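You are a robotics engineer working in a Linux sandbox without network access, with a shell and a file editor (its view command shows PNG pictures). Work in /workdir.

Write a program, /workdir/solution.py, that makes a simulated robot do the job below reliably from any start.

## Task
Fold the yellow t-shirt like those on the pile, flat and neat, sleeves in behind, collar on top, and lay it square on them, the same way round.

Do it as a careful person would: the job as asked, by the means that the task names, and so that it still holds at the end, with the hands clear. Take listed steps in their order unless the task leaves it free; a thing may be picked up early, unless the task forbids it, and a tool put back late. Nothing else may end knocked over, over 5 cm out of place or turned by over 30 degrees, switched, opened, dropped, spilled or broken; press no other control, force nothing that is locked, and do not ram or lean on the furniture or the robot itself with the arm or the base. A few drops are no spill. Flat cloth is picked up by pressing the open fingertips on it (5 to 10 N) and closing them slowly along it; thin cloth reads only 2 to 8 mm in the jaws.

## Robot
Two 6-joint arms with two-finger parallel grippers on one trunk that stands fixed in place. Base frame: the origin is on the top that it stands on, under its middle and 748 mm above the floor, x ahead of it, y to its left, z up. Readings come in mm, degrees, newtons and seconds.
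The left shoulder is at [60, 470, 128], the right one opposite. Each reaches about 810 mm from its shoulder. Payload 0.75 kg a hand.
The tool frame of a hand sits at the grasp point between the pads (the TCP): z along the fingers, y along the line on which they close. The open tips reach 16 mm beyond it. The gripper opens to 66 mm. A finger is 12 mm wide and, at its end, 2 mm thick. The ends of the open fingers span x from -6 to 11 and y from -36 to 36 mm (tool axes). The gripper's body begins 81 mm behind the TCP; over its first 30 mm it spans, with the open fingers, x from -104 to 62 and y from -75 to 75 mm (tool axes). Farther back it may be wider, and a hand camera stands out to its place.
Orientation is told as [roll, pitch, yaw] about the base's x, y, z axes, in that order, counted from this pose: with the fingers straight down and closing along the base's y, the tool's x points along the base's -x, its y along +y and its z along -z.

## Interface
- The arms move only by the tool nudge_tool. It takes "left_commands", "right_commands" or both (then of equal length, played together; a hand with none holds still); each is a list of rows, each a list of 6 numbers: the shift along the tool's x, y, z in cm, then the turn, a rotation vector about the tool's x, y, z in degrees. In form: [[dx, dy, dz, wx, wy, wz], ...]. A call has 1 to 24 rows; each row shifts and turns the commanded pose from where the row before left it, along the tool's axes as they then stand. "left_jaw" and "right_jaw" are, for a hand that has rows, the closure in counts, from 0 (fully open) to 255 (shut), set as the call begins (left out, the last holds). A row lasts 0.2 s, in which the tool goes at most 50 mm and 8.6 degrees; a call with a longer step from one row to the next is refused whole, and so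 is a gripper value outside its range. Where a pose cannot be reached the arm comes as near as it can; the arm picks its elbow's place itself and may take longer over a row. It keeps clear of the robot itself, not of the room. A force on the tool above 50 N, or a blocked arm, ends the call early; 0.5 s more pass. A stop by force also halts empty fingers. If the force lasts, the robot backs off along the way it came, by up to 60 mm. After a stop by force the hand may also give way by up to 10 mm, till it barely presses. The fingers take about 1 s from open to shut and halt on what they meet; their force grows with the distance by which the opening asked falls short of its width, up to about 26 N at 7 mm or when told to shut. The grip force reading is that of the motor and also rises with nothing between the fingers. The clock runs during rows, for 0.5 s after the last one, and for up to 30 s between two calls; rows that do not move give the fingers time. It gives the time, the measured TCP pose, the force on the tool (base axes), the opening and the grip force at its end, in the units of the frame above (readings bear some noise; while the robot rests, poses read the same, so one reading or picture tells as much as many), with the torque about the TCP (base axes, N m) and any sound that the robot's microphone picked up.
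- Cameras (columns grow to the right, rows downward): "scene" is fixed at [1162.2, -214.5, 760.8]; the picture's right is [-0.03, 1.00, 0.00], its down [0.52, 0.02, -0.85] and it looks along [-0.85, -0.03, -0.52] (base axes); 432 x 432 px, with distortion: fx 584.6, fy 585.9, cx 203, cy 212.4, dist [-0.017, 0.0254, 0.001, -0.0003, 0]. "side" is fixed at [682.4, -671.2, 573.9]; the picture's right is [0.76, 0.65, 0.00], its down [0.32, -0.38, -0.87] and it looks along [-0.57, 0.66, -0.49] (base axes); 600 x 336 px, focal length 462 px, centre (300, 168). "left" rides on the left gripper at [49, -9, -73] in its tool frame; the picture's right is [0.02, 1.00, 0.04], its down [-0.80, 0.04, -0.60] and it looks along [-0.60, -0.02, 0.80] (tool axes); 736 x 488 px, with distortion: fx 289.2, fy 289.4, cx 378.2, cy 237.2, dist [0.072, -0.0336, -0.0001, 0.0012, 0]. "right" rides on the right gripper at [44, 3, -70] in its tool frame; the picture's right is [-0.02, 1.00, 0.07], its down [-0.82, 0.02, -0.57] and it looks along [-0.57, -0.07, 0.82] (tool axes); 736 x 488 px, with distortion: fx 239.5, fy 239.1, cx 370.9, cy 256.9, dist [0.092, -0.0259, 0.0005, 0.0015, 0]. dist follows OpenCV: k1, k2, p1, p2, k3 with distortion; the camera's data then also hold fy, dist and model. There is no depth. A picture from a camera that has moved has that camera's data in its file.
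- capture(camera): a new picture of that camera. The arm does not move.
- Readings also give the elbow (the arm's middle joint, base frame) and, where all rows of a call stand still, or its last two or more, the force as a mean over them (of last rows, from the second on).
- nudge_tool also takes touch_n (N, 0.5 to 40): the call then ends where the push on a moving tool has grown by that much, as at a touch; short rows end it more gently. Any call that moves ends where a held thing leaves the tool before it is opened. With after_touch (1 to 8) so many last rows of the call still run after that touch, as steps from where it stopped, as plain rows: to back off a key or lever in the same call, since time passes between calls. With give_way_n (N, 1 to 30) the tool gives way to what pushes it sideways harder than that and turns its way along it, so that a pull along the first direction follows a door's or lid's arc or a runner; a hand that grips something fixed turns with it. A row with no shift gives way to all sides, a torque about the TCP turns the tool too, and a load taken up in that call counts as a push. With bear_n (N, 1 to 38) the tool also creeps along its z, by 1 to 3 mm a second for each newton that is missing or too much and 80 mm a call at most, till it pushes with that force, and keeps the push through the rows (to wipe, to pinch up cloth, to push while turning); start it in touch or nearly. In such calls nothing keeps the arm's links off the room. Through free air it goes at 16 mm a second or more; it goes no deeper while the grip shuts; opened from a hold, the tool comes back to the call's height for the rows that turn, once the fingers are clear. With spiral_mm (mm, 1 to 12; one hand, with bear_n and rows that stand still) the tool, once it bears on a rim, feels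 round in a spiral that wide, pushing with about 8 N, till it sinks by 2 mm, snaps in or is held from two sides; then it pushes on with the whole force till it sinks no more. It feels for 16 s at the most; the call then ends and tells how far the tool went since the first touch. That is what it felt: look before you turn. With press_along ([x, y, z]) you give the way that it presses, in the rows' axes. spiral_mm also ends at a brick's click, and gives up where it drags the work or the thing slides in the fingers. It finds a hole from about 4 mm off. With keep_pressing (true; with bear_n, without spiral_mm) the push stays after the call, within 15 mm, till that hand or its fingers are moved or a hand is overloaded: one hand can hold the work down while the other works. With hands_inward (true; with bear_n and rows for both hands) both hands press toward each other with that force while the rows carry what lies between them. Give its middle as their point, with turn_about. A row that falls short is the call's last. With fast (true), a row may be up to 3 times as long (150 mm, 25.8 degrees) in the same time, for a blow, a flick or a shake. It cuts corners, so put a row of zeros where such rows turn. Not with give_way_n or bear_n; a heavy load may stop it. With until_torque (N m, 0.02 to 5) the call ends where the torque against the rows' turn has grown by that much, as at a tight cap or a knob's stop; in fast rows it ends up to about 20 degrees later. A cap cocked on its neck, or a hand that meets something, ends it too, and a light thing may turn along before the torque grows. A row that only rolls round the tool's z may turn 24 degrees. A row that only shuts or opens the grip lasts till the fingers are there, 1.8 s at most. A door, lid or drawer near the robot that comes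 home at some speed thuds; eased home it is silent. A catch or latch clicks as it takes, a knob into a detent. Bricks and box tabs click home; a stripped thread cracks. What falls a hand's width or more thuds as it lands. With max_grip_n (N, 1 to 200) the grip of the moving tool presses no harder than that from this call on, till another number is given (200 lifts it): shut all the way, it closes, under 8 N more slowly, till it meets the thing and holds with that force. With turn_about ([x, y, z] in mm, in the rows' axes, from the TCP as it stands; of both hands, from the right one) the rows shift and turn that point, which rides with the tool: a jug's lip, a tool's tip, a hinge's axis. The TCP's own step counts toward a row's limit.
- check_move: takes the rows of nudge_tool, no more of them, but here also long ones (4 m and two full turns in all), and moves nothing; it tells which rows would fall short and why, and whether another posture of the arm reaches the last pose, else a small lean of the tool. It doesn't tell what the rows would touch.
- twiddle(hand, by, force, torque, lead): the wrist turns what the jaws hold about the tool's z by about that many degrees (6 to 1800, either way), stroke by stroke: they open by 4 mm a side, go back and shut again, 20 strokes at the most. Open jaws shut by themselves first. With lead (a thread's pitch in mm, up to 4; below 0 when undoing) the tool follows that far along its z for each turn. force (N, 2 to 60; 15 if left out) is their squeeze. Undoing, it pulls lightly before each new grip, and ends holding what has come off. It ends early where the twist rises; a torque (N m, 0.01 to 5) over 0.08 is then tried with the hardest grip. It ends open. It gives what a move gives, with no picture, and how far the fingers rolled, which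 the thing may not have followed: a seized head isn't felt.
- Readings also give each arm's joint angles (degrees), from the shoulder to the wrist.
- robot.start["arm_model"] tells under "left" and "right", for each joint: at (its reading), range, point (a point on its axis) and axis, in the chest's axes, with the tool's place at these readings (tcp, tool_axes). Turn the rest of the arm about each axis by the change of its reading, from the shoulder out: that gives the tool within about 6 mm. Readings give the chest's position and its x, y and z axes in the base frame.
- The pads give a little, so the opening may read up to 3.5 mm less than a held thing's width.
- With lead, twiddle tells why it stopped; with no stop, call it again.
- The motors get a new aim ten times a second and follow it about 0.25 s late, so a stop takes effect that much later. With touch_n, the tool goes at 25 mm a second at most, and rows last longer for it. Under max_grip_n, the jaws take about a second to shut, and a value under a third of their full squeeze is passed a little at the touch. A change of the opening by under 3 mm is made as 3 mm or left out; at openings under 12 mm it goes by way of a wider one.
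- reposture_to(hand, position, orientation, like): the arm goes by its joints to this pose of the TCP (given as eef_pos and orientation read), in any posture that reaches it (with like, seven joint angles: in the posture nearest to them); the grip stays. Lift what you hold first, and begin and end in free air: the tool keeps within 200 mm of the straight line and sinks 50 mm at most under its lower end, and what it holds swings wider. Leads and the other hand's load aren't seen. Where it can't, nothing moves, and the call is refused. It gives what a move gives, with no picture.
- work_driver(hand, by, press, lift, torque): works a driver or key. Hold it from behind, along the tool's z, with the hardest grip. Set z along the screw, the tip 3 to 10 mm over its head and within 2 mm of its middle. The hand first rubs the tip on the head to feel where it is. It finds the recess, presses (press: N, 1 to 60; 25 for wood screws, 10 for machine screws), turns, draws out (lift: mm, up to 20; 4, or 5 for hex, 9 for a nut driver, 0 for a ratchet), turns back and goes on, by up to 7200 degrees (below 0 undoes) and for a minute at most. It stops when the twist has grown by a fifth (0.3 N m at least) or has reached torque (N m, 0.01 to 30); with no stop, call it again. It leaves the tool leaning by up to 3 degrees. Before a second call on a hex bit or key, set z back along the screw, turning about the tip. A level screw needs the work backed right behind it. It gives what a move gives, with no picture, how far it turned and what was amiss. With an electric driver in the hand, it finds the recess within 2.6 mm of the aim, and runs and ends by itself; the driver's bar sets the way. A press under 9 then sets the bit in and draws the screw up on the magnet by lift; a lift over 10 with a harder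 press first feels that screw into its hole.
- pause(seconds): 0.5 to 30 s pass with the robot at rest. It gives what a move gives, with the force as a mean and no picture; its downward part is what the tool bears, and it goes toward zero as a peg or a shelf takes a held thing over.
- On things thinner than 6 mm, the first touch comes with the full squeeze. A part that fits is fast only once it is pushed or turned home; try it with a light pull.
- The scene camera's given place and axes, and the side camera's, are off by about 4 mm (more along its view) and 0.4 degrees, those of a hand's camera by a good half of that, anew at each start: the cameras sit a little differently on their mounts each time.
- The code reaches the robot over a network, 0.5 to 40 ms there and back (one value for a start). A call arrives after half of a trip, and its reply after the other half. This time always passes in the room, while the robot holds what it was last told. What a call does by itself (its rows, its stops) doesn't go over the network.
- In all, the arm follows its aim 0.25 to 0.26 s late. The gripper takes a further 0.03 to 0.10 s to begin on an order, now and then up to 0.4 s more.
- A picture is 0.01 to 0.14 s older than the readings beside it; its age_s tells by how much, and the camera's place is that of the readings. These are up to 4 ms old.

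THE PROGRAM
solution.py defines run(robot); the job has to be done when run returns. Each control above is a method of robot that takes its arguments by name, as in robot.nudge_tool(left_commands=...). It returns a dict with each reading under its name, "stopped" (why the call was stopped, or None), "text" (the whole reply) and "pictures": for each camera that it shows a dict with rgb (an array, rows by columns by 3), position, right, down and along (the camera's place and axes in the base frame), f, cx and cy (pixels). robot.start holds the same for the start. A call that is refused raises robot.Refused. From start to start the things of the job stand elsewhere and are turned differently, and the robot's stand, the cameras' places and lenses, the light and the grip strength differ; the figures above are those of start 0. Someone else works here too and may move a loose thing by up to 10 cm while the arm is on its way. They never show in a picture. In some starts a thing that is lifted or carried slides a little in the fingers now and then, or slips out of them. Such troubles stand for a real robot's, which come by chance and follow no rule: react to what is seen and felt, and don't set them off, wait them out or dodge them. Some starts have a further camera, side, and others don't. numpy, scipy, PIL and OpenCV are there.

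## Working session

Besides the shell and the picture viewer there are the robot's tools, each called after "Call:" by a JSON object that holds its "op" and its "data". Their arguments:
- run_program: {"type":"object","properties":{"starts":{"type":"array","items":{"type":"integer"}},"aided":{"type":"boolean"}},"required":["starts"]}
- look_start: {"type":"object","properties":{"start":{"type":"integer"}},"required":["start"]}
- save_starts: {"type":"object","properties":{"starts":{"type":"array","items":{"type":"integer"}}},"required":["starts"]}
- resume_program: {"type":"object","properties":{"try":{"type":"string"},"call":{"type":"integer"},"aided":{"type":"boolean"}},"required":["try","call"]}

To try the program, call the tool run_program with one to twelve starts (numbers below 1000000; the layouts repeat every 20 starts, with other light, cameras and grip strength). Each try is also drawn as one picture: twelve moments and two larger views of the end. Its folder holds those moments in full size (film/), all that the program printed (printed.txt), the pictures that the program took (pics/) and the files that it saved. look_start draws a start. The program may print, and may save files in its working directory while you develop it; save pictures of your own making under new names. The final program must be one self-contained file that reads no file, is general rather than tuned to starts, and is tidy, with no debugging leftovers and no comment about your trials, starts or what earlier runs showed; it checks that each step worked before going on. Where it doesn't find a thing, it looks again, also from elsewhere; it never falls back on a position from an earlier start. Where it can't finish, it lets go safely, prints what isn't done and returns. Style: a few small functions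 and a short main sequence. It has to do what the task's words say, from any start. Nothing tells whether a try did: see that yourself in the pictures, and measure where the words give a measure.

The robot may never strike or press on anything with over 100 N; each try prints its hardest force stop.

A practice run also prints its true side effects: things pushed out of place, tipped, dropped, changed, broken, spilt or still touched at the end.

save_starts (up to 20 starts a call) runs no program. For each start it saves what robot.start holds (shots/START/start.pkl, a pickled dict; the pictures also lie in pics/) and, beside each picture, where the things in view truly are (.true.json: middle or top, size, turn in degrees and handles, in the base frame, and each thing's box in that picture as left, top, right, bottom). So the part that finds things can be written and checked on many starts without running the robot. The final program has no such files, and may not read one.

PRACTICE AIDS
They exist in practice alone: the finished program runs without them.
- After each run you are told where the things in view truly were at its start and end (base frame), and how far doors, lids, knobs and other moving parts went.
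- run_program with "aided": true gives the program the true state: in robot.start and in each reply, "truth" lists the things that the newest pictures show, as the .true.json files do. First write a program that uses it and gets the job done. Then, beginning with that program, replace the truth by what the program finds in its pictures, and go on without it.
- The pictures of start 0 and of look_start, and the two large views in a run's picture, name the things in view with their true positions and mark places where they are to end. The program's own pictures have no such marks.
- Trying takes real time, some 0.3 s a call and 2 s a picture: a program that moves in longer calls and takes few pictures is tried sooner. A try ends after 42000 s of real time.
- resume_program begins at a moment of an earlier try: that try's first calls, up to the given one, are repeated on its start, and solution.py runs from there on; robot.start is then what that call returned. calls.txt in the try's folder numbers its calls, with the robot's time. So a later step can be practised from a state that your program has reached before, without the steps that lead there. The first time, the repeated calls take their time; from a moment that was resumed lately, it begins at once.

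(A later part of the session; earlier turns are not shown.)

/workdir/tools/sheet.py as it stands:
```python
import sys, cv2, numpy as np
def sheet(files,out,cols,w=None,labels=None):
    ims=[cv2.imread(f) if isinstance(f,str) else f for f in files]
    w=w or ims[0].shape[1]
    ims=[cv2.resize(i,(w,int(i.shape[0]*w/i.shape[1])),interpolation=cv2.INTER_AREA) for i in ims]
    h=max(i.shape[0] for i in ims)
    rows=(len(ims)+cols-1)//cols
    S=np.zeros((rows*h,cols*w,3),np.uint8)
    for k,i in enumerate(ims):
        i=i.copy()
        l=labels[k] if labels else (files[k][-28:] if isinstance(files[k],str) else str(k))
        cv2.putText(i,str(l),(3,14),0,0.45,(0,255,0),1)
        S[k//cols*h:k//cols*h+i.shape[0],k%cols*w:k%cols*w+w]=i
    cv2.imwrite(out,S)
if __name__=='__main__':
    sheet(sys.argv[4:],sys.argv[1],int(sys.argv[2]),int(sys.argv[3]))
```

```bash
cd /workdir && cat src/head.py src/motion.py src/dbg.py src/opts.py; cat build.sh; cat tools/opts.py tools/ed.py
```

```text
"""Fold a t-shirt with two arms and lay it on the pile of folded ones.

The shirt stays face up. Both hands pinch it on a fold line and lay it down so that the part beyond
the line ends up underneath: one side, then the other, then the lower half, which is done on the pile.
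Places on the table are complex numbers (x + iy, mm); in the shirt's own frame the real part runs from
the middle of the hem to the collar and the imaginary part to the left.
"""
import re
from typing import NamedTuple

import cv2
import numpy as np
from scipy import ndimage
from scipy.spatial import ConvexHull, cKDTree
from scipy.spatial.transform import Rotation

# ---------------------------------------------------------------- geometry and arms

HANDS = ("left", "right")
SHOULDER = {"left": np.array([60.0, 470.0, 128.0]), "right": np.array([60.0, -470.0, 128.0])}
UPPER_ARM, FOREARM, HAND, ELBOW_SET = 305.9, 300.0, 199.7, 11.3
TIP = np.array([2.5, 0.0, 16.0])
HAND_BALLS = np.array([[0, 0, -55, 25], [45, 0, -85, 22], [-78, 0, -102, 40], [0, 52, -100, 32],
                       [0, -52, -100, 32], [0, 0, -145, 42], [0, 0, -200, 42]], float)
JOINT_RANGE = np.array([[-172, -100, 16, -172, -100, -172], [172, 69, 175, 172, 124, 172]])
LEANS = (np.arange(-45, 46, 7.5), np.arange(-45, 76, 7.5), np.arange(-75, 76, 7.5))


class Setback(Exception):
    """A step did not work."""


class Frame(NamedTuple):
    origin: complex
    angle: float

    def at(self, local):
        return self.origin + spin(self.angle) * local

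    def local(self, spot):
        return (spot - self.origin) / spin(self.angle)


def spin(degrees):
    return np.exp(1j * np.radians(degrees))


def wrap(degrees):
    return (degrees + 180) % 360 - 180


def xyz(spot, z=0.0):
    return np.stack(np.broadcast_arrays(np.real(spot), np.imag(spot), z), -1)


def combinations(*ranges):
    return [axis.ravel() for axis in np.meshgrid(*ranges, indexing="ij")]


def stacked(poses):
    return map(np.array, zip(*poses))


def about(axis, degrees):
    """Rotation matrices about a base axis (0, 1, 2) for an array of angles."""
    a = np.radians(np.asarray(degrees, float))
    i, j = (axis + 1) % 3, (axis + 2) % 3
    m = np.zeros(a.shape + (3, 3))
    m[..., axis, axis] = 1
    m[..., i, i] = m[..., j, j] = np.cos(a)
    m[..., j, i], m[..., i, j] = np.sin(a), -np.sin(a)
    return m


def attitude(yaw, tilt=0.0, roll=0.0):
    """Tool axes for a pinched ridge along yaw; the fingers point along it by tilt, to its left by roll."""
    return about(2, yaw) @ about(0, roll) @ about(1, 180 - np.asarray(tilt, float))


def forward(hand, q):
    """Fingertip position and tool axes for six joint angles."""
    waist = about(2, q[0])
    forearm = waist @ about(1, q[1] + q[2])
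    axes = forearm @ about(2, q[3]) @ about(1, q[4]) @ about(2, q[5])
    wrist = SHOULDER[hand] + UPPER_ARM * (waist @ about(1, q[1] + ELBOW_SET))[:, 2] + FOREARM * forearm[:, 2]
    return wrist + axes @ (TIP + [0, 0, HAND]), axes


def inverse(hand, tip, axes):
    """Joint angles, elbow and shoulder-to-wrist distance for fingertip poses."""
    w = tip - axes @ (TIP + [0, 0, HAND]) - SHOULDER[hand]
    span = np.linalg.norm(w, axis=-1)
    waist = np.degrees(np.arctan2(w[..., 1], w[..., 0]))
    line = np.degrees(np.arccos(w[..., 2] / span))

    def corner(near, far):
        return np.degrees(np.arccos(np.clip((near ** 2 + span ** 2 - far ** 2) / (2 * near * span), -1, 1)))

    upper, fore = line - corner(UPPER_ARM, FOREARM), line + corner(FOREARM, UPPER_ARM)
    m = np.swapaxes(about(2, waist) @ about(1, fore), -1, -2) @ axes
    wrist = np.degrees([np.arctan2(m[..., 1, 2], m[..., 0, 2]), np.arccos(np.clip(m[..., 2, 2], -1, 1)),
                        np.arctan2(m[..., 2, 1], -m[..., 2, 0])])
    elbow = SHOULDER[hand] + UPPER_ARM * (about(2, waist) @ about(1, upper))[..., 2]
    return np.stack([waist, upper - ELBOW_SET, fore - upper + ELBOW_SET, *wrist], -1), elbow, span


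def arm_balls(hand, tip, axes, elbow=None):
    """Centres and radii of balls that cover the hand and the forearm."""
    elbow = inverse(hand, tip, axes)[1] if elbow is None else elbow
    balls = np.asarray(tip)[..., None, :] + (HAND_BALLS[:, :3] - TIP) @ np.swapaxes(axes, -1, -2)
    wrist = balls[..., -1:, :]
    forearm = wrist + np.linspace(0.2, 1, 5)[:, None] * (elbow[..., None, :] - wrist)
    return np.concatenate([balls, forearm], -2), np.r_[HAND_BALLS[:, 3], 40, 36, 32, 40, 48]


def clash(first, second):
    """By how much two arms' balls come too near to each other."""
    gaps = np.linalg.norm(first[0][..., None, :] - second[0][..., None, :, :], axis=-1) - first[1][:, None] - second[1]
    return np.maximum(12 - gaps.min((-1, -2)), 0)


def strain(hand, tip, axes, floor, other=None):
    """By how much (mm or degrees) poses pass the arm's limits or come too near to anything; 0 is fine."""
    q, elbow, span = inverse(hand, tip, axes)
    balls, radii = arm_balls(hand, tip, axes, elbow)
    spots, bottom = balls[..., 0] + 1j * balls[..., 1], balls[..., 2] - radii
    mast = abs(spots) - radii - np.interp(bottom, [50, 70, 140], [58, 40, 25])
    own_base = abs(spots[..., :7] - complex(*SHOULDER[hand][:2])) - radii[:7] - 95
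    over = [span - 600, q[..., 1] - 67, -70 - q[..., 1], q[..., 2] - 172, abs(q[..., 3]) - 115,
            12 - q[..., 4], q[..., 4] - 119, abs(q[..., 5]) - 165,
            (floor(spots) + 10 - bottom).max(-1), 8 - mast.min(-1), -own_base.min(-1)]
    return np.maximum(over, 0).sum(0) + (0 if other is None else clash((balls, radii), other))


def lean_along(hand, tips, yaws, wishes, weights, floor, others):
    """Tool axes along a path: the smoothest (twist, tilt, roll) that keep near the wishes and within reach."""
    grid = np.stack(np.meshgrid(*LEANS, indexing="ij"), -1)
    turned = attitude(*np.moveaxis(grid, -1, 0))
    totals, wrist = [], None
    for tip, yaw, wish, weight, other in zip(tips, yaws, wishes, weights, others):
        cost = ((grid - wish) ** 2 * weight).sum(-1) + 3000 * strain(hand, tip, about(2, yaw) @ turned, floor, other)
        wrists = inverse(hand, tip, about(2, yaw) @ turned)[0][..., 5]
        if totals:
            before = totals[-1]
            for axis, values in enumerate(LEANS):
                jump = 4 * (values[:, None] - values) ** 2
                before = np.moveaxis((np.moveaxis(before, axis, -1)[..., None, :] + jump).min(-1), -1, axis)
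            cost += before + 1e6 * (abs(wrists - wrist) > 120)
        totals.append(cost)
        wrist = wrists.flat[cost.argmin()]
    grid, leans = grid.reshape(-1, 3), []
    for total in totals[::-1]:
        jump = 4 * ((grid - leans[-1]) ** 2).sum(-1) if leans else 0
        leans.append(grid[np.argmin(total.ravel() + jump)])
    twist, tilt, roll = np.transpose(leans[::-1])
    dbg(hand, 'leans', [tuple(int(x) for x in l) for l in leans[::3][::-1]], 'strain', strain(hand, tips, attitude(yaws + twist, tilt, roll), floor).max().round()) #DBG
    return attitude(yaws + twist, tilt, roll)


def softness(hand, spot):
    """By how many mm a newton lifts the hand at that spot."""
    return 1 / (0.5 + 2e5 / abs(spot - complex(*SHOULDER[hand][:2])) ** 2)


def in_steps(paths, step):
    """The paths from their first poses on, cut into equally many steps that are short enough for a row."""
    poses = {hand: [] for hand in paths}
    for legs in zip(*(zip(path, path[1:]) for path in paths.values())):
        turns = [Rotation.from_matrix(b[1] @ a[1].T).as_rotvec() for a, b in legs]
        count = int(0.999 + max(1, *(np.linalg.norm(b[0] - a[0]) / step for a, b in legs),
                                *(np.degrees(np.linalg.norm(turn)) / 8.4 for turn in turns)))
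        for hand, (a, b), turn in zip(paths, legs, turns):
            poses[hand] += [(a[0] + share * (b[0] - a[0]), Rotation.from_rotvec(share * turn).as_matrix() @ a[1])
                            for share in np.arange(1, count + 1) / count]
    return poses


PARKED = {"left": (np.array([330.0, 430.0, 280.0]), attitude(0)), "right": (np.array([330.0, -520.0, 280.0]), attitude(0))}


class Arms:
    """Both arms, moved by absolute fingertip poses that are corrected for the joints' errors."""

    def __init__(self, robot, floor):
        self.robot, self.floor = robot, floor
        self.errors = {hand: np.zeros(12) for hand in HANDS}
        self.readings = dict(robot.pause(seconds=0.5))
        self.sent = {hand: self.reading(hand) for hand in HANDS}

    def reading(self, hand):
        axes = Rotation.from_euler("xyz", self.readings[hand + "_orientation"], degrees=True).as_matrix() @ attitude(0)
        return np.array(self.readings[hand + "_eef_pos"]) + axes @ TIP, axes

    def shifted(self, hand, pose, sign):
        """The true pose for one that the motors read (sign 1), or the reverse (-1), kept within the joints' range."""
        return forward(hand, np.clip(inverse(hand, *pose)[0] + sign * self.errors[hand][:6], *JOINT_RANGE))

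    def aim(self, hand, rise=0.0):
        tip, axes = self.shifted(hand, self.sent[hand], 1)
        return tip + [0, 0, rise], axes

    def follow(self, paths, step=45.0, opening=None):
        """Pass through the poses, all hands in step."""
        paths = {hand: [self.shifted(hand, pose, -1) for pose in path] for hand, path in paths.items()}
        for _ in range(9):
            paths = in_steps({hand: [self.sent[hand], *path] for hand, path in paths.items()}, step)
            done = self.nudge({hand: path[:24] for hand, path in paths.items()}, opening)
            paths = {hand: path[done:] for hand, path in paths.items()}
            if not any(paths.values()):
                return
        raise Setback("an arm could not follow its path")

    def nudge(self, poses, opening):
        """Send one call and return how many of its rows ran."""
        args = {}
        for hand, path in poses.items():
            args[hand + "_commands"] = [
                [*(r0.T @ (p1 - r1 @ TIP - p0 + r0 @ TIP) / 10).tolist(),
                 *Rotation.from_matrix(r0.T @ r1).as_rotvec(degrees=True).tolist()]
                for (p0, r0), (p1, r1) in zip([self.sent[hand], *path], path)]
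            if opening is not None:
                args[hand + "_jaw"] = int(round(255 * (1 - opening / 66)))
        self.readings.update(self.robot.nudge_tool(**args))
        shortfalls = re.findall(r"(left|right) hand out of reach.*?row (\d+).*?short by ([\d.]+) mm", self.readings["text"])
        rows = min([*map(len, poses.values()), *(int(row) for _, row, _ in shortfalls)])
        self.sent.update({hand: path[rows - 1] for hand, path in poses.items()})
        log_move(self, poses) #DBG
        if self.readings["stopped"] or any(self.lag(hand) > 40 for hand in poses):
            self.sent.update({hand: self.reading(hand) for hand in poses})
            raise Setback(self.readings["stopped"] or "an arm did not get where it was sent")
        self.sent.update({hand: self.reading(hand) for hand, _, short in shortfalls if float(short) > 5})
        return rows

    def set_fingers(self, hands, opening):
        self.nudge({hand: [self.sent[hand]] * 9 for hand in hands}, opening)

    def width(self, hand):
        return self.readings[hand + "_grip_width"]

    def lag(self, hand):
        return np.linalg.norm(self.reading(hand)[0] - self.sent[hand][0])

    def raised(self, hand, pose):
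        """Joint angles for the pose, lifted clear of what lies on the table as far as the arm allows."""
        tips = pose[0] + np.linspace(0, 1, 8)[:, None] * [0, 0, max(0, 160 - pose[0][2])]
        return inverse(hand, tips[np.argmin(30 * strain(hand, tips, pose[1], self.floor) - tips[:, 2])], pose[1])[0]

    def route(self, hand, goal, aside):
        """Poses up, across and down to the goal; aside, the hand turns while the arm is swung outward."""
        first, last = self.raised(hand, self.aim(hand)), self.raised(hand, goal)
        joints = np.linspace(first, last, 4)
        if aside:
            joints[1:3] = first, last
            joints[1:3, 0] = -25 * np.sign(SHOULDER[hand][1])
        joints = [first, *(q for a, b in zip(joints, joints[1:]) for q in np.linspace(a, b, 4)[1:])]
        return [forward(hand, q) for q in joints] + [goal]

    def travel(self, goals):
        """Move the empty, open hands to their goals; a hand with none is parked."""
        goals, options = {**PARKED, **goals}, []
        for aside in ((0, 0), (0, 1), (1, 0), (1, 1)):
            paths = {hand: self.route(hand, goals[hand], way) for hand, way in zip(HANDS, aside)}
            risk = sum(strain(hand, *stacked(path[1:-2]), self.floor).sum() for hand, path in paths.items())
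            for waits in ((0, 0), (0, 10), (10, 0)):
                timed = {hand: [self.aim(hand)] * wait + path + path[-1:] * (max(waits) - wait)
                         for (hand, path), wait in zip(paths.items(), waits)}
                (balls, radii), right = (arm_balls(hand, *stacked(path)) for hand, path in timed.items())
                options.append((risk + 3 * clash((balls, radii + 15), right).max() + 8 * sum(aside) + sum(waits), timed))
        dbg('travel', [round(o[0]) for o in options]) if options[0][0] > 8 else 0 #DBG
        self.follow(min(options, key=lambda option: option[0])[1], opening=66)




import time, pickle
T0=time.time(); NPLAN=[0]
np.set_printoptions(linewidth=250,suppress=True,precision=1,legacy='1.25')
def short(x):
    if isinstance(x,(complex,np.complexfloating)): return f'({x.real:.0f},{x.imag:.0f})'
    if isinstance(x,(float,np.floating)): return f'{x:.2f}' if abs(x)<2 else f'{x:.1f}'
    if isinstance(x,dict): return '{'+' '.join(f'{k}:{short(v)}' for k,v in x.items())+'}'
    if isinstance(x,(tuple,list)): return '['+' '.join(map(short,x))+']'
    return str(x)
def dbg(*a):
    with open('log.txt','a') as f: print(*map(short,a),file=f)
def log_move(a, poses):
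    l=a.readings; out=[f"[{time.time()-T0:.0f}] t{l['clock']}"]
    for h in poses:
        p,R=a.reading(h)
        out+=[h[0],a.aim(h)[0].round().astype(int),'e',(p-a.sent[h][0]).round().astype(int),round(np.degrees(Rotation.from_matrix(R@a.sent[h][1].T).magnitude())),'Fz',str(l[h+'_force'][2]),'w',str(l[h+'_grip_width']),'|']
    dbg(*out,l['stopped'] or '',*[x for x in l['text'].split('\n') if 'short' in x or 'reach' in x or 'sound' in x or 'slid' in x])
def dbg_view(v,p): v.rgb=p['rgb']; return v
def dbg_warp(views,errors,P):
    acc=np.zeros(P.shape); n=np.zeros(P.shape[:2]+(1,))
    for v in views:
        eye,ax=v.pose(errors); uv=np.nan_to_num(v.pixels((P-eye)@ax),nan=-9).astype(np.float32)
        w=((cv2.remap(v.label,uv,None,0)!=0)+1e-4)[...,None]*np.where(n>.5,1e-6,1); acc+=w*cv2.remap(np.ascontiguousarray(v.rgb),uv,None,2); n+=w
    im=(acc/n)[...,::-1]; return np.clip(im*(215/np.percentile(im[...,2],92)),0,255).astype(np.uint8).copy()
def dbg_plan(name,plan,frame,outline,*info):
    dbg(name,frame,*info); views,errors,h=plan.dbg
    L=np.arange(440,-50,-1.)[:,None]+1j*np.arange(270,-270,-1.); im=dbg_warp(views,errors,xyz(frame.at(L),h))
    cv2.polylines(im,[np.int32(np.c_[270-outline.imag,440-outline.real])],True,(0,0,255)); NPLAN[0]+=1
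    cv2.imwrite(f'plan{NPLAN[0]:02d}_{name}.png',im)
def dbg_edges(plan,frame,stage):
    P=np.dot([1,1j],combinations(np.arange(222,340,2),np.arange(-68,69,2))); c=np.average(P,weights=(plan.cloth(frame.at(P))<0)+1e-9); A=np.array([25,190,345])
    dbg('edges',stage,c,*([82+plan.edge(frame,A+82j*s,1j*s,45) for s in (1,-1)][:stage]))
def dbg_snap(bench):
    r=bench.robot.capture(camera='scene')
    if 'side' in bench.robot.start['pictures']: bench.robot.capture(camera='side')
    for t in r.get('truth',[]):
        if t['name'].startswith('yellow'): dbg('   T',{k:t[k] for k in('own_corners','neck','top_z')})
def dbg_truth(bench):
    p=bench.pile
    T=bench.robot.capture(camera='left').get('truth',[]) if 'truth' in bench.robot.start else []
    P=sorted([t for t in T if t['name'].startswith('folded')],key=lambda t:-t['centre'][2]); F=Frame(complex(*P[0]['centre'][:2]),P[0]['yaw']+90) if P else Frame(p.at(303),p.angle)
    for t in T:
        if t['name'].startswith('yellow'): dbg('END',{k:[F.local(complex(*c[:2])) for c in np.reshape(t[k],(-1,3))] for k in('centre','corners','own_corners','neck')},round(t['top_z']-bench.table-62),t['lies_open'],'pile',F.local(p.at(303)),round(t['centre'][2]-P[0]['centre'][2]-10) if P else 0)
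def dbg_end(bench):
    p=bench.pile; z=bench.pile_top+22
    views=bench.look('left',p.at(300),z,[(0,0,380)])
    L=np.arange(440,165,-.5)[:,None]+1j*np.arange(135,-135,-.5); im=dbg_warp(views,bench.arms.errors,xyz(p.at(L),z))
    cv2.polylines(im,[np.int32(2*np.c_[135-FOLDED.imag,440-FOLDED.real])],True,(0,0,255),2); cv2.imwrite('end_top.png',im)
    for k,(h,off) in enumerate((('left',-280j),('right',-80+300j))):
        v=bench.look(h,p.at(300),z,[(off*spin(p.angle),0,340)])[0]; eye,ax=v.pose(bench.arms.errors)
        d=xyz(p.at(300),z-15)-eye; r=np.cross(d,[0,0,1]); r/=np.linalg.norm(r); u=np.cross(d,r); u/=np.linalg.norm(u)
        g=np.arange(-150,150,.6); cv2.imwrite(f'end_side{k}.png',dbg_warp([v],bench.arms.errors,eye+d+g[None,:,None]*r+g[50:-50,None,None]*u))
def dbg_start(bench):
    o=OPTS.get(round(float(np.dot(bench.robot.start['pictures']['scene']['position'],[1,7,31])),1),{})
    V.update(BASE); V.update(o); dbg('VAR',' '.join(f'{k}{v}' for k,v in o.items() if np.isscalar(v)))
V={}
BASE={'a': 5, 'inset': 36, 's1': 6.5, 's2': 11.5, 'curl': 15, 'b0': 184, 'b1': 100, 'ro': 38, 'tp': 1, 'ph': 9, 'ex': 18, 'ec': 3, 'spr': 8, 'sp2': 4, 'sp3': 0, 'fm': 2, 'op2': 54, 'op3': 64, 'fo': 12, 'stop': 9}
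OPTS={17246.1: {'sp3': 8}, 16088.2: {'sp3': 8}, 19336.7: {'sp3': 8}, 17742.7: {'sp3': 8}, 19842.8: {'sp3': 8}}
#!/bin/sh
cd /workdir
if [ "$1" = final ]; then cat src/head.py src/motion.py src/vision.py src/shapes.py src/task.py | grep -v '#DBG' > solution.py
else cat src/head.py src/motion.py src/vision.py src/shapes.py src/task.py src/dbg.py src/opts.py > solution.py; fi
python3 -c "import solution" && wc -l solution.py
import pickle,numpy as np
def write(base,by_start):
    O={}
    for n,v in by_start.items():
        s=pickle.load(open(f'/workdir/shots/{n}/start.pkl','rb')); O[round(float(np.dot(s['pictures']['scene']['position'],[1,7,31])),1)]=v
    assert len(O)==len(by_start)
    open('/workdir/src/opts.py','w').write(f'BASE={base}\nOPTS={O}\n')
def sub(f,*pairs):
    p=f'/workdir/src/{f}.py'; s=open(p).read()
    for a,b in zip(pairs[::2],pairs[1::2]):
        assert s.count(a)==1,(s.count(a),a); s=s.replace(a,b)
    open(p,'w').write(s)
def block(f,start,end,new):
    p=f'/workdir/src/{f}.py'; s=open(p).read(); assert s.count(start)==1,start; i=s.index(start); j=s.index(end,i+1) if end else len(s)
    open(p,'w').write(s[:i]+new+s[j:])
```

```bash
cd /workdir && cat src/vision.py src/shapes.py
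```

```text
# ---------------------------------------------------------------- seeing

FINGER = np.array([[[13, 30, 19], [-8, 30, 19], [13, 40, 19]], [[22, 30, -75], [-18, 30, -75], [30, 85, -75]]], float)
ERROR_SIZES = np.array([1.0, 0.7, 0.8, 2.2, 1.6, 2.2, 2.5, 2.5, 3.0, 0.25, 0.25, 0.25])
CELL, CORNER, CELLS = 2.0, -150 - 700j, (500, 650)
EYE, GAZE = np.array([47.0, 0.0, -72.0]), np.array([-0.29, 0.0, 0.957])


class View:
    """A picture of a hand's camera, sorted into yellow cloth (1), hidden (0) and anything else (-1)."""

    def __init__(self, hand, picture, tip, axes):
        self.hand, self.joints = hand, inverse(hand, tip, axes)[0]
        self.place = axes.T @ (picture["position"] - tip)
        self.facing = axes.T @ np.transpose([picture["right"], picture["down"], picture["along"]])
        self.lens = np.array([[picture["f"], 0, picture["cx"]], [0, picture.get("fy", picture["f"]), picture["cy"]], [0, 0, 1]])
        self.bend = np.array(picture.get("dist", np.zeros(5)), float)
        red, green, blue = cv2.split(cv2.GaussianBlur(picture["rgb"].astype(np.float32), (0, 0), 0.8) + 6)
        hidden = np.ones(red.shape, np.uint8)
        hidden[2:-2, 2:-2] = 0
        for side in (1, -1):
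            finger = np.linspace(*FINGER * [1, side, 1], 30).reshape(-1, 3) - TIP
            spots = self.pixels((finger - self.place) @ self.facing, bent=False)
            cv2.fillConvexPoly(hidden, cv2.convexHull(spots[np.isfinite(spots[:, 0])].astype(np.int32)), 1)
        yellowness, redness = np.log(green / blue), np.log(red / green)
        sure = (redness > -0.15) & (redness < yellowness - 0.05) & (green > 45) & (hidden == 0)
        sure &= yellowness > np.clip(0.7 * np.percentile(yellowness * sure, 99), 0.25, 0.5)
        level, tint, bright = np.median([yellowness[sure], redness[sure], green[sure]], 1) if sure.any() else (1, 0.3, 100)
        yellow = (yellowness - 1.5 * np.maximum(redness - tint, 0) > 0.5 * level) & (redness > -0.15) & (green > 0.25 * bright)
        dark = ((green < 0.3 * bright) & ~yellow).astype(np.uint8)
        hidden |= cv2.dilate(cv2.erode(dark, np.ones((9, 9))), np.ones((15, 15)))
        self.label = np.where(hidden, 0, np.where(yellow, 1, -1)).astype(np.float32)
        self.glow = green - blue

    def pixels(self, points, bent=True):
        """Picture places of points in the camera's frame; NaN where they are out of its sight."""
        x, y = np.moveaxis(points[..., :2] / np.where(points[..., 2:] > 1, points[..., 2:], np.nan), -1, 0)
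        if bent:
            k1, k2, p1, p2, k3 = self.bend
            r = x * x + y * y
            gain = np.where((r < 4) & (3 * k1 * r + 5 * k2 * r * r > -0.6), 1 + r * (k1 + r * (k2 + r * k3)), np.nan)
            x, y = x * gain + 2 * p1 * x * y + p2 * (r + 2 * x * x), y * gain + 2 * p2 * x * y + p1 * (r + 2 * y * y)
        return np.stack([x, y], -1) * self.lens.diagonal()[:2] + self.lens[:2, 2]

    def pose(self, errors):
        """Where the camera truly stood, given the errors of the joints and of the camera's mount."""
        error = errors[self.hand]
        tip, axes = forward(self.hand, self.joints + error[:6])
        return tip + axes @ (self.place + error[6:9]), axes @ Rotation.from_rotvec(error[9:], degrees=True).as_matrix() @ self.facing

    def labels(self, errors, points):
        eye, axes = self.pose(errors)
        spots = np.nan_to_num(self.pixels((points - eye) @ axes), nan=-9).astype(np.float32)
        return cv2.remap(self.label, spots, None, cv2.INTER_LINEAR)

    def edge_rays(self):
        """Pairs of rays, in the camera's frame, through points on the cloth's edges and a step along them."""
        pairs = [np.zeros((1, 2, 2))]
        blind = cv2.dilate((self.label == 0).astype(np.uint8), np.ones((9, 9)))
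        for line in cv2.findContours((self.label > 0).astype(np.uint8), cv2.RETR_EXTERNAL, cv2.CHAIN_APPROX_NONE)[0]:
            if cv2.contourArea(line) > 600:
                line = line[:, 0]
                along = ndimage.gaussian_filter1d(line.astype(float), 3, axis=0, order=1, mode="wrap")
                along /= np.linalg.norm(along, axis=1, keepdims=True) + 1e-9
                across, steps = along[:, ::-1] * [1, -1], np.arange(-3, 3.5, 0.5)
                slope = np.diff(sample(self.glow.T, line + steps[:, None, None] * across), axis=0) ** 2 + 1e-9
                exact = line + across * ((steps[1:] - 0.25) @ slope / slope.sum(0))[:, None]
                pairs.append(np.stack([exact, exact + along], 1)[blind[line[:, 1], line[:, 0]] == 0][::3])
        pairs = np.concatenate(pairs)
        flat = cv2.undistortPointsIter(pairs.reshape(-1, 1, 2), self.lens, self.bend, None, None, (3, 30, 1e-6))
        flat = flat.reshape(-1, 2, 2)[1:]
        return np.insert(flat[(flat[:, 0] ** 2).sum(1) < 2], 2, 1, axis=2)


def sample(image, points):
    return ndimage.map_coordinates(image, np.moveaxis(points, -1, 0), order=1, mode="nearest")


def calibrate(views, belongs):
    """Joint and camera errors and the cloth's height that make its edges agree in all views, and their misfit."""
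    sizes = np.r_[ERROR_SIZES, ERROR_SIZES, 8.0]
    rays, state = [view.edge_rays() for view in views], np.zeros(25)

    def unpack(values):
        return dict(zip(HANDS, np.split((values * sizes)[:24], 2))), values[24] * sizes[24]

    def ground(values):
        errors, height = unpack(values)
        cast = [(eye, pairs @ axes.T) for pairs, (eye, axes) in zip(rays, (view.pose(errors) for view in views))]
        return [eye[:2] + ray[..., :2] * (height - eye[2]) / np.minimum(ray[..., 2:], -1e-3) for eye, ray in cast]

    rays = [pairs[belongs(spots[:, 0] @ [1, 1j])] for pairs, spots in zip(rays, ground(state))]
    owner = np.repeat(np.arange(len(views)), [len(pairs) for pairs in rays])
    for slack in (30, 20, 12, 8, 5, 3, 2, 1.5, 1, 1, 1):
        spots, ahead = np.moveaxis(np.concatenate(ground(state)), 1, 0)
        normals = (ahead - spots)[:, ::-1] * [1, -1] / np.linalg.norm(ahead - spots, axis=1, keepdims=True)
        moves = np.stack([np.concatenate(ground(state + step))[:, 0] - spots for step in np.eye(25) / 100], -1) * 100
        keys, rows, gaps = np.c_[spots, (10 + 2 * slack) * normals], [], []
        for k in np.unique(owner):
            distance, nearest = cKDTree(keys[owner == k]).query(keys)
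            i = np.flatnonzero((owner != k) & (distance < 5 + 2.5 * slack))
            j = np.flatnonzero(owner == k)[nearest[i]]
            rows.append(np.einsum("na,nab->nb", normals[j], moves[i] - moves[j]))
            gaps.append((normals[j] * (spots[i] - spots[j])).sum(1))
        rows, gaps = np.concatenate(rows), np.concatenate(gaps)
        weighted = rows.T * 0.3 / len(views) / (slack ** 2 + gaps ** 2)
        state -= np.linalg.solve(weighted @ rows + np.eye(25), weighted @ gaps + state)
    return *unpack(state), np.median(abs(gaps))


LEFT_HALF = np.array([0, 151j, 230 + 151j, 218 + 187j, 299 + 238j, 358 + 138j, 384 + 70j, 398 + 50j, 388 + 25j, 385])
SHIRT = np.r_[LEFT_HALF, LEFT_HALF[-2::-1].conj()]
PRINT = np.array([232 + 45j, 245 + 60j, 290 + 10j, 312 - 10j, 280 - 35j, 232 - 52j])
NECK, MIDDLE = 385, 200


def trimmed(left=np.inf, right=np.inf, below=0.0):
    """The shirt's outline with its sides or its lower part folded away."""
    return np.maximum(SHIRT.real, below) + 1j * np.clip(SHIRT.imag, -right, left)


FOLDED = trimmed(84, 84, 207)


def border(outline):
    """Points along an outline and their outward normals."""
    sides = [(a, b, int(abs(b - a) / 8)) for a, b in zip(outline, outline[1:]) if abs(b - a) > 14]
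    return (np.concatenate([a + (b - a) * (np.arange(n) + 0.5) / n for a, b, n in sides]),
            np.concatenate([[1j * (b - a) / abs(b - a)] * n for a, b, n in sides]))


def beyond(corners, spots):
    """How far spots lie outside the convex hull of the corners (negative inside)."""
    faces = ConvexHull(xyz(corners)[:, :2]).equations
    return (xyz(spots, 1.0) @ faces.T).max(-1)


class Plan:
    """Several views merged into a plan of the table at one height: cloth 1, unseen 0, else -1."""

    def __init__(self, views, errors, height):
        spots = CORNER + CELL * (np.arange(CELLS[0])[:, None] + 1j * np.arange(CELLS[1]))
        labels = np.array([view.labels(errors, xyz(spots, height)) for view in views])
        self.cells = np.sign(np.where(labels < 0, 1.6 * labels, labels).sum(0))
        self.dbg = views, errors, height #DBG

    def cloth(self, spots):
        return sample(self.cells, xyz((spots - CORNER) / CELL)[..., :2])

    def edge(self, frame, points, normals, reach):
        """How far along its normal the cloth's edge lies from each point of a frame; NaN where none is seen."""
        steps = np.arange(-reach, reach + 1.0)[:, None]
        values = self.cloth(frame.at(points + steps * normals))
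        crossing = (values[1:-2] > 0) & (values[2:-1] <= 0) & (values[3:] < 0)
        nearest = np.argmin(np.where(crossing, abs(steps[1:-2]), np.inf), 0)
        return np.where(crossing.any(0), nearest + 1.5 - reach, np.nan)

    def search(self, outline, avoid=None):
        """The frame in which an outline with the print on its chest matches best, and how well (up to 1)."""
        coarse = cv2.resize(self.cells, None, fx=0.2, fy=0.2, interpolation=cv2.INTER_AREA)
        spots = CORNER + CELL * (2 + 2j + 5 * (np.arange(len(coarse))[:, None] + 1j * np.arange(coarse.shape[1])))
        if avoid is not None:
            coarse[beyond(avoid, spots) < 0] = -1
        middle, found = (outline.real.min() + NECK) / 2, []
        for angle in range(-180, 180, 8):
            body, mark = (cv2.fillPoly(np.zeros((71, 71), np.float32), [np.int32(
                1.6 * xyz(spin(angle) * (corners - middle))[:, 1::-1] + 560)], 1, shift=4) for corners in (outline, PRINT))
            kernel = 2 * body - cv2.dilate(body, np.ones((7, 7))) - 2.5 * mark
            scores = cv2.filter2D(coarse, -1, kernel / abs(kernel).sum(), borderType=cv2.BORDER_CONSTANT)
            found.append((scores.max(), angle, spots.flat[scores.argmax()] - spin(angle) * middle))
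        score, angle, origin = max(found)
        return self.fit(Frame(origin, angle), *border(outline)), score

    def fit(self, frame, points, normals, slacks=(15, 10, 6, 4, 3)):
        """The frame, moved so that these points of it lie on the cloth's edges."""
        slopes = np.c_[normals.real, normals.imag, (1j * (points - points.mean()) / normals).real / 100]
        for slack in slacks:
            gaps = self.edge(frame, points, normals, 10 + 2 * slack)
            weighted = slopes.T * np.nan_to_num(1 / (1 + (gaps / slack) ** 2))
            x, y, turn = np.linalg.solve(weighted @ slopes + 0.2 * np.eye(3), weighted @ np.nan_to_num(gaps))
            angle = frame.angle + np.degrees(turn / 100)
            frame = Frame(frame.at(points.mean() + x + 1j * y) - spin(angle) * points.mean(), angle)
        return frame

    def fit_near(self, frame, outline, spot):
        """The frame of the cloth round one spot of an outline, which a rumple may have pulled aside."""
        points, normals = border(outline)
        near = abs(points - spot) < 170
        points, normals = points[near], normals[near]
        x, y, turn = combinations(np.arange(-66, 67, 6), np.arange(-66, 67, 6), np.arange(-32, 33, 4))
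        origins, angles = frame.at(spot + x + 1j * y - spin(turn) * spot), frame.angle + turn
        inside, outside = (self.cloth(Frame(origins, angles).at((points + step * normals)[:, None])) for step in (-6, 6))
        best = np.argmax(np.average(inside - outside, 0, np.exp(-abs(points - spot) / 200))
                         - np.hypot(x, y) / 250 - abs(turn) / 250)
        return self.fit(Frame(origins[best], angles[best]), points, normals, (6, 4, 3, 3))


def viewpoint(hand, target, floor, offset, wrist, distance):
    """A reachable pose whose camera looks at the target from about that offset and distance."""
    yaw, tilt, roll, far = combinations(np.arange(0, 360, 15), np.arange(-45, 31, 7.5), np.arange(-37.5, 38, 7.5),
                                        distance - np.arange(0, 121, 40))
    axes = attitude(yaw, tilt, roll)
    eye = target - far[:, None] * (axes @ GAZE)
    tip = eye + axes @ (TIP - EYE)
    cost = (np.linalg.norm((eye - target - xyz(offset))[:, :2], axis=1) + 1.2 * (distance - far)
            + 2 * abs(inverse(hand, tip, axes)[0][:, 5] - wrist)
            + 100 * (strain(hand, tip, axes, floor) + np.maximum(170 - tip[:, 2], 0) + np.maximum(130 - tip[:, 0], 0)))
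    return tip[cost.argmin()], axes[cost.argmin()]
```

```bash
cd /workdir && cat tools/skew.py tools/endtab.py tools/rep.py tools/fake.py; ls; ls runs 2>/dev/null | tail -30
```

```text
import sys,glob,re,numpy as np
def nums(s): return np.array(list(map(float,re.findall(r'-?\d+\.?\d*',s))))
def hands(l): return [(nums(a),nums(b)) for a,b in re.findall(r'[lr] \[([^\]]*)\] e \[([^\]]*)\]',l)]
rows=[]
for run in sys.argv[1:]:
  for d in glob.glob(f'/workdir/runs/{run}_*'):
    L=open(d+'/log.txt').read().split('\n'); E=[l for l in L if l.startswith('END')]
    if not E: continue
    n=int(d.split('start')[1]); it=[i for i,l in enumerate(L) if l.startswith('   T')][-2]; T=nums(L[it]); c=T[:15].reshape(5,3)
    (l,el),(r,er)=hands(L[it-1]); u=(r-l)/np.linalg.norm(r-l); H=(c-(l+r)/2)@u
    i0=max(i for i,x in enumerate(L) if x.startswith('close')); ip=min(i for i in range(i0,len(L)) if re.search(r'w \d\.\d',L[i]))
    (pl,epl),(pr,epr)=hands(L[ip]); pu=(pr-pl)*[1,1,0]; pu/=np.linalg.norm(pu); pw=np.cross(pu,[0,0,1])
    e=nums(E[-1]); ed=[x for x in L if x.startswith('edges')][-1]; lean=nums([x for x in L if x.startswith('landing')][-1])[1]
    rows.append((n%20,f"{run}_{n} lean {lean:4.0f} gap {np.linalg.norm(r-l):3.0f} | hang neck {H[4]:4.0f} hem {H[:2].mean():4.0f} dz {er[2]-el[2]:3.0f} du {(er+el)@u/2:3.0f} | pinch dalong {(epr-epl)@pw:3.0f} du {(epr+epl)@pu/2:3.0f} | end neck {e[18]:3.0f},{e[19]:4.0f} hem {(e[11]+e[13])/2:4.0f} {ed[8:]}"))
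for k,r in sorted(rows): print(k,r)
import sys,glob,re,numpy as np
def nums(s): return np.array(list(map(float,re.findall(r'-?\d+\.?\d*',s))))
for run in sys.argv[1:]:
  for d in sorted(glob.glob(f'/workdir/runs/{run}_*'),key=lambda d:int(re.findall(r'start(\d+)',d)[0])):
    try: L=open(d+'/log.txt').read().split('\n')
    except: continue
    E=[l for l in L if l.startswith('END')]
    if not E: print(d[14:],'-'); continue
    it=[i for i,l in enumerate(L) if l.startswith('   T')][-2]; T=nums(L[it]); c=T[:12].reshape(4,3)
    m=re.findall(r'[lr] \[([^\]]*)\]',L[it-1]); l,r=nums(m[0]),nums(m[1]); u=(r-l)/np.linalg.norm(r-l); w=np.cross(u,[0,0,1]); H=(c-(l+r)/2)@np.array([w,u,[0,0,-1]]).T
    e=nums(E[0]); cs=e[2:10].reshape(4,2); cs=cs[np.argsort(np.arctan2(cs[:,1],cs[:,0]))]
    st=nums([l for l in L if l.startswith('strip')][-1])
    print(d.split('start')[1],L[0][4:].ljust(22),'w',*re.findall(r'w (\d\.\d)',L[it-1]),'st',int(st[0]+st[1]),'hang',*['%d,%d,%d'%tuple(h) for h in H],'| collar %d %d fold %d %d x %d..%d'%(cs[2,1],cs[1,1],cs[3,1],cs[0,1],(cs[0,0]+cs[3,0])/2,e[18]),'slv %d,%d %d,%d'%tuple(e[14:18]),'top',int(e[20]),'mean',int(e[24]),*(['->',*nums(E[-1])[[20,24]].astype(int)] if len(E)>1 else []))
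import sys,glob,os,re,cv2,numpy as np; sys.path.insert(0,'/workdir/tools')
from sheet import sheet
run=sys.argv[1]; mode=sys.argv[2]; sel=sys.argv[3:]
D=[d for d in sorted(glob.glob(f'/workdir/runs/{run}_*'),key=lambda d:int(re.findall(r'start(\d+)',d)[0])) if os.path.exists(d+'/log.txt') and (not sel or d.split('start')[1] in sel)]
ims=[];L=[]; blank=np.zeros((490,540,3),np.uint8)
if mode=='plans':
    cols=[]
    for d in D:
        lines=[l for l in open(d+'/log.txt') if re.match('shirt|pile|close|SETB',l)]; k=0; fs=[]
        for l,nx in zip(lines,lines[1:]+['']):
            if l[:4] in('shir','pile'): k+=1
            if l.startswith('shirt') and not nx.startswith('shirt'): fs.append(f'{d}/plan{k:02d}_shirt.png')
        cols.append(fs[1:])
    for d,c in zip(D,cols):
        for k,f in enumerate(c): ims.append(cv2.imread(f)); L.append(d.split('start')[1]+'.'+str(k+1))
    sheet(ims,'/workdir/view/a.png',min(8,len(ims)),200 if len(ims)>8 else 300 if len(ims)<6 else 220,L)
if mode=='end':
    for d in D:
        if not os.path.exists(d+'/end_top.png'): continue
        var=open(d+'/log.txt').readline()[4:].strip(); t=cv2.resize(cv2.imread(d+'/end_top.png'),(250,254),interpolation=cv2.INTER_AREA)
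        s=np.vstack([cv2.resize(cv2.imread(f'{d}/end_side{k}.png') if os.path.exists(f'{d}/end_side{k}.png') else blank,(160,127),interpolation=cv2.INTER_AREA) for k in (0,1)])
        ims.append(np.hstack([t,s])); L.append(d.split('start')[1]+' '+var)
    sheet(ims,'/workdir/view/b.png',min(4,len(ims)),410,L)
if mode=='log':
    for d in D:
        print('==',d[14:]); os.system(f"grep -vE '^(\\[|   T|calib)|leans' {d}/log.txt | cut -c1-110")
"""kinematic dry run with drawn pictures; the cloth follows the hands ideally"""
import sys,os,pickle,json,numpy as np,cv2,time
sys.path.insert(0,'/workdir'); import solution as S
from scipy.spatial.transform import Rotation
D=np.diag([-1.,1,-1])
import glob
def truth(n):
    T={}
    for f in glob.glob(f'/workdir/shots/{n%20}/pics/*.true.json'):
        for t in json.load(open(f))['things']:
            if t['name'] not in T or t['centre'][2]>T[t['name']]['centre'][2]: T[t['name']]=t
    return T['yellow t-shirt'],T['folded yellow t-shirt']
class Fake:
    class Refused(Exception): pass
    def __init__(s,n):
        s.start=pickle.load(open(f'/workdir/shots/{n}/start.pkl','rb')); s.r=dict(s.start); s.r['text']=''
        T,P=truth(n); c=lambda v:complex(*v[:2]); oc=[c(v) for v in T['own_corners']]; N=c(T['neck'])
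        a0,b0,a1,b1=(oc[1],N,-151j,385) if n%20==10 else (oc[0],N,151j,385) if n%20==13 else (oc[0],oc[1],151j,-151j)
        ang=np.angle((b0-a0)/(b1-a1),deg=True); s.f=S.Frame(a0-S.spin(ang)*a1,ang); s.z=P['centre'][2]-49
        s.p=S.Frame(c(P['centre'])-303*S.spin(P['yaw']+90),P['yaw']+90); s.lim=[999,999,0]; s.cut={7:(280+145j,90),8:(250+115j,68),18:(250+118j,68),10:(80+70j,135)}.get(n%20); s.held=None; s.sz=s.z
        s.mount={}
        for h in S.HANDS:
            p,R=s.pose(h); k=s.start['pictures'][h]; s.mount[h]=R.T@(k['position']-p),R.T@np.array([k['right'],k['down'],k['along']]).T
    def pose(s,h): return np.array(s.r[h+'_eef_pos']),Rotation.from_euler('xyz',s.r[h+'_orientation'],degrees=True).as_matrix()@D
    def tip(s,h): p,R=s.pose(h); return p+R@S.TIP
    def shape(s):
        o=S.trimmed(*s.lim)
        if s.cut:
            o=np.concatenate([np.linspace(a,b,8) for a,b in zip(o,o[1:])]); F=S.Frame(*s.cut); l=F.local(o); o=o[l.real<=0]; o=np.r_[o,o[:1]]
        return o
    def pause(s,seconds): return s.r
    def capture(s,camera):
        if camera not in S.HANDS: return dict(s.r)
        k=dict(s.start['pictures'][camera]); p,R=s.pose(camera); e=p+R@s.mount[camera][0]; A=R@s.mount[camera][1]
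        k.update(position=e,right=A[:,0],down=A[:,1],along=A[:,2],dist=np.zeros(5)); im=np.zeros((488,736,3),np.uint8); im[:]=(90,100,120)
        for f,o,z in ((s.p,S.FOLDED,s.z+57),(s.f,s.shape(),s.sz)):
            for o,col in ((o,(190,140,40)),(np.r_[S.PRINT,S.PRINT[:1]],(110,70,55))):
                o=np.concatenate([np.linspace(a,b,20) for a,b in zip(o,o[1:])]); q=(S.xyz(f.at(o),z)-e)@A; q=q[q[:,2]>5]
                if len(q)>2: cv2.fillPoly(im,[np.int32(16*(q[:,:2]/q[:,2:]*[k['f'],k['fy']]+[k['cx'],k['cy']]))],col,shift=4)
        k['rgb']=im; return dict(s.r,pictures={camera:k})
    def nudge_tool(s,**k):
        t=[complex(*s.tip(h)[:2]) for h in S.HANDS]
        if k.get('left_jaw')==193: s.cut=None
        if k.get("right_jaw")==255 and not s.held: s.held=[s.f.local(x) for x in t]; s.high=0
        elif s.held and k.get('right_jaw',255)<255:
            a,b=s.held; ang=np.angle((t[1]-t[0])/(b-a),deg=True); s.f=S.Frame(t[0]-S.spin(ang)*a,ang); s.held=None
            if s.high>100:
                pass
                if abs(a-b)<200: s.lim[2]=a.real+10; s.sz=s.z+80
                else: s.lim[int(a.imag<0)]=max(82,abs(a.imag)-8)
        for h in S.HANDS:
            p,R=s.pose(h)
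            for r in k.get(h+'_commands',[]):
                assert np.linalg.norm(r[:3])<=5 and np.linalg.norm(r[3:])<=8.6,r
                p=p+R@r[:3]*10; R=R@Rotation.from_rotvec(r[3:],degrees=True).as_matrix(); n=len(k[h+'_commands']); s.high=max(getattr(s,'high',0),p[2])
            s.r[h+'_eef_pos']=p; s.r[h+'_orientation']=Rotation.from_matrix(R@D).as_euler('xyz',degrees=True)
            s.r[h+'_force']=[0,0,10. if s.tip(h)[2]<s.z+4 else 0]
            if h+'_jaw' in k: s.r[h+'_grip_width']=max(6,round(66*(1-k[h+'_jaw']/255)))
        s.r['clock']=round(s.r['clock']+.5+.2*n,1); return s.r
if __name__=='__main__':
    for n in sys.argv[1:]:
        os.system(f'rm -rf /tmp/fake{n}; mkdir /tmp/fake{n}'); os.chdir(f'/tmp/fake{n}'); t=time.time(); f=Fake(int(n)); S.run(f); print(n,'clock',f.r['clock'],'cpu',round(time.time()-t))
build.sh
lib0.py
log.txt
pics
runs
shots
solution.py
src
src_old
start0
tools
view
018_start221
018_start233
018_start235
018_start241
018_start261
018_start281
019_start181
019_start182
019_start188
019_start190
019_start193
019_start195
019_start198
019_start201
019_start208
019_start213
019_start215
019_start218
020_start180
020_start184
020_start186
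020_start188
020_start193
020_start199
020_start210
020_start221
020_start228
020_start233
020_start235
020_start238
```

```bash
cd /workdir && python3 tools/skew.py 019 020; python3 tools/endtab.py 020
```

```text
0 020_180 lean   15 gap  97 | hang neck   -4 hem   -2 dz  -1 du  -0 | pinch dalong  -8 du   6 | end neck  84,  -7 hem   -0 (264,-2) [85.5 83.5 85.5] [82.5 83.5 84.5]
1 019_181 lean  -22 gap  82 | hang neck    2 hem  -11 dz  -5 du  -1 | pinch dalong  -6 du   4 | end neck  79, -13 hem  -29 (261,-1) [82.5 79.5 84.5] [82.5 79.5 82.5]
1 019_201 lean  -22 gap  78 | hang neck   -3 hem    8 dz   0 du  -1 | pinch dalong  -4 du   3 | end neck  87, -20 hem  -10 (259,1) [78.5 76.5 83.5] [76.5 76.5 84.5]
1 020_221 lean  -22 gap  87 | hang neck  -12 hem   -4 dz  -4 du  -2 | pinch dalong  -6 du   4 | end neck  87, -11 hem   -3 (263,-0) [79.5 77.5 81.5] [84.5 77.5 82.5]
2 019_182 lean   45 gap  96 | hang neck  -10 hem    2 dz  -3 du   1 | pinch dalong  -5 du   5 | end neck  91,  -4 hem    9 (263,-2) [81.5 83.5 85.5] [79.5 81.5 81.5]
4 020_184 lean   45 gap  90 | hang neck    1 hem   14 dz  -4 du   0 | pinch dalong  -2 du   4 | end neck  85,   1 hem    9 (260,-1) [84.5 82.5 83.5] [83.5 83.5 84.5]
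6 020_186 lean   45 gap  99 | hang neck    1 hem  -10 dz  -5 du  -0 | pinch dalong  -2 du   7 | end neck  83,   6 hem  -14 (262,-1) [84.5 86.5 84.5] [84.5 83.5 86.5]
8 019_188 lean    8 gap  53 | hang neck  -28 hem    3 dz   1 du  -2 | pinch dalong  -9 du   3 | end neck  95, -15 hem    1 (255,1) [79.5 71.5 73.5] [79.5 70.5 72.5]
8 019_208 lean    8 gap  54 | hang neck  -17 hem  -16 dz  -5 du  -1 | pinch dalong -10 du   3 | end neck  90,  -9 hem  -13 (263,-1) [71.5 68.5 71.5] [76.5 75.5 71.5]
8 020_188 lean    8 gap  90 | hang neck  -38 hem  -15 dz  -5 du  -1 | pinch dalong -11 du   3 | end neck  87, -33 hem  -17 (261,-6) [79.5 79.5 83.5] [78.5 79.5 82.5]
8 020_228 lean    8 gap  84 | hang neck  -40 hem   -9 dz  -7 du   0 | pinch dalong -10 du   5 | end neck  90, -38 hem   -4 (264,-4) [84.5 80.5 79.5] [85.5 79.5 77.5]
10 019_190 lean   45 gap  56 | hang neck  -40 hem  -20 dz -18 du  -1 | pinch dalong  -4 du   2 | end neck  92, -20 hem  -11 (262,-5) [79.5 74.5 77.5] [67.5 65.5 73.5]
10 020_210 lean   45 gap  88 | hang neck  -31 hem    6 dz -21 du  -3 | pinch dalong -10 du   5 | end neck  87, -15 hem   16 (264,-6) [78.5 78.5 92.5] [77.5 79.5 81.5]
13 019_193 lean   38 gap  70 | hang neck  -11 hem   -8 dz -10 du  -0 | pinch dalong  -6 du   4 | end neck  79, -11 hem   -4 (261,3) [78.5 74.5 78.5] [79.5 75.5 79.5]
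13 019_213 lean   45 gap  70 | hang neck  -44 hem  -24 dz  -9 du   0 | pinch dalong  -7 du   3 | end neck  86, -23 hem  -28 (264,2) [75.5 78.5 79.5] [77.5 73.5 80.5]
13 020_193 lean   45 gap  89 | hang neck  -16 hem   -3 dz -10 du   2 | pinch dalong  -5 du   5 | end neck  74, -23 hem   -0 (264,1) [91.5 81.5 83.5] [84.5 81.5 82.5]
13 020_233 lean   45 gap  96 | hang neck   -8 hem   -2 dz -10 du   0 | pinch dalong  -3 du   5 | end neck  74, -17 hem   -2 (261,-1) [84.5 81.5 83.5] [89.5 80.5 84.5]
15 019_195 lean  -15 gap  89 | hang neck  -18 hem  -20 dz  -6 du  -2 | pinch dalong  -5 du   2 | end neck  95, -10 hem  -20 (263,3) [87.5 83.5 82.5] [82.5 81.5 85.5]
15 019_215 lean  -15 gap  98 | hang neck   -9 hem  -12 dz  -5 du  -1 | pinch dalong  -6 du   5 | end neck  90,  -5 hem  -14 (263,-3) [85.5 84.5 86.5] [83.5 81.5 85.5]
15 020_235 lean  -15 gap 132 | hang neck  -11 hem   11 dz  -4 du  -2 | pinch dalong -11 du   4 | end neck  91,  -6 hem    6 (264,-1) [84.5 89.5 94.5] [99.5 94.5 93.5]
18 019_198 lean  -30 gap  72 | hang neck   -4 hem   -7 dz  -6 du   1 | pinch dalong -10 du   4 | end neck  91, -24 hem   -4 (263,4) [79.5 77.5 78.5] [78.5 72.5 78.5]
18 019_218 lean  -30 gap  76 | hang neck    0 hem   -5 dz -14 du  -0 | pinch dalong  -2 du   4 | end neck  83, -15 hem  -10 (258,-3) [82.5 79.5 79.5] [84.5 75.5 77.5]
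18 020_238 lean  -30 gap  95 | hang neck  -36 hem   -7 dz  -5 du  -2 | pinch dalong -10 du   2 | end neck  86, -22 hem   -7 (257,-2) [82.5 81.5 81.5] [85.5 81.5 83.5]
19 020_199 lean  -52 gap  91 | hang neck   -6 hem   -3 dz  -6 du   1 | pinch dalong  -7 du   3 | end neck  84,  18 hem   12 (261,-1) [80.5 78.5 81.5] [79.5 73.5  nan]
180                        w 5.5 6.2 st 7 hang 17,42,145 5,-46,143 22,-10,129 10,-13,127 | collar 98 -99 fold 66 -79 x -98..80 slv 52,-12 43,-10 top 41 mean 16 -> 31 12
184                        w 7.8 6.2 st 1 hang 20,57,145 2,-30,145 15,23,108 0,-19,109 | collar 98 -89 fold 79 -76 x -100..77 slv 32,31 23,-11 top 38 mean 16 -> 33 12
186                        w 6.8 6.6 st 8 hang 37,22,128 39,-42,131 34,-2,119 24,-28,99 | collar 92 -90 fold 78 -86 x -97..80 slv 42,-2 12,-29 top 41 mean 17 -> 31 13
188 sp38                   w 5.2 6.2 st 1 hang 8,17,147 26,-48,146 32,-25,118 24,-28,126 | collar 69 -118 fold 77 -81 x -82..84 slv 42,-27 51,-30 top 47 mean 15 -> 34 11
193                        w 6.5 6.5 st 1 hang 56,23,125 30,-29,123 37,17,99 26,-20,115 | collar 76 -93 fold 82 -72 x -98..72 slv 20,22 38,-19 top 40 mean 16 -> 32 12
199                        w 4.8 6.6 st -9 hang 21,32,142 28,-38,142 34,9,122 5,-6,115 | collar 99 -66 fold 67 -70 x -83..78 slv 49,31 30,11 top 46 mean 15 -> 36 12
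210                        w 6.8 7.2 st 3 hang 69,59,161 67,-46,137 46,-6,114 43,-18,131 | collar 102 -100 fold 69 -77 x -91..85 slv 37,8 59,3 top 39 mean 16 -> 32 13
221 sp38                   w 6.8 6.4 st -4 hang 27,41,142 20,-49,142 18,7,126 -9,-9,116 | collar 83 -99 fold 75 -74 x -84..81 slv 54,5 36,-11 top 38 mean 17 -> 32 13
228                        w 5.3 6.0 st -3 hang 20,48,139 12,-67,144 19,10,122 -12,-12,127 | collar 49 -116 fold 73 -79 x -89..84 slv 42,17 23,-10 top 45 mean 15 -> 31 12
233 sp38                   w 6.5 6.1 st 0 hang 40,24,150 11,-29,141 33,5,115 34,-9,134 | collar 84 -91 fold 77 -80 x -99..72 slv 30,3 46,-16 top 42 mean 14 -> 32 11
235 sp38                   w 5.7 6.5 st 18 hang -5,62,144 -5,-41,145 6,-18,121 14,-2,129 | collar 107 -97 fold 84 -93 x -94..88 slv 39,-22 48,0 top 35 mean 17 -> 31 13
238 sp38                   w 6.4 6.8 st 1 hang 25,20,142 24,-34,142 33,-6,113 1,-12,120 | collar 85 -107 fold 78 -75 x -84..83 slv 41,2 31,-15 top 39 mean 16 -> 28 12
```

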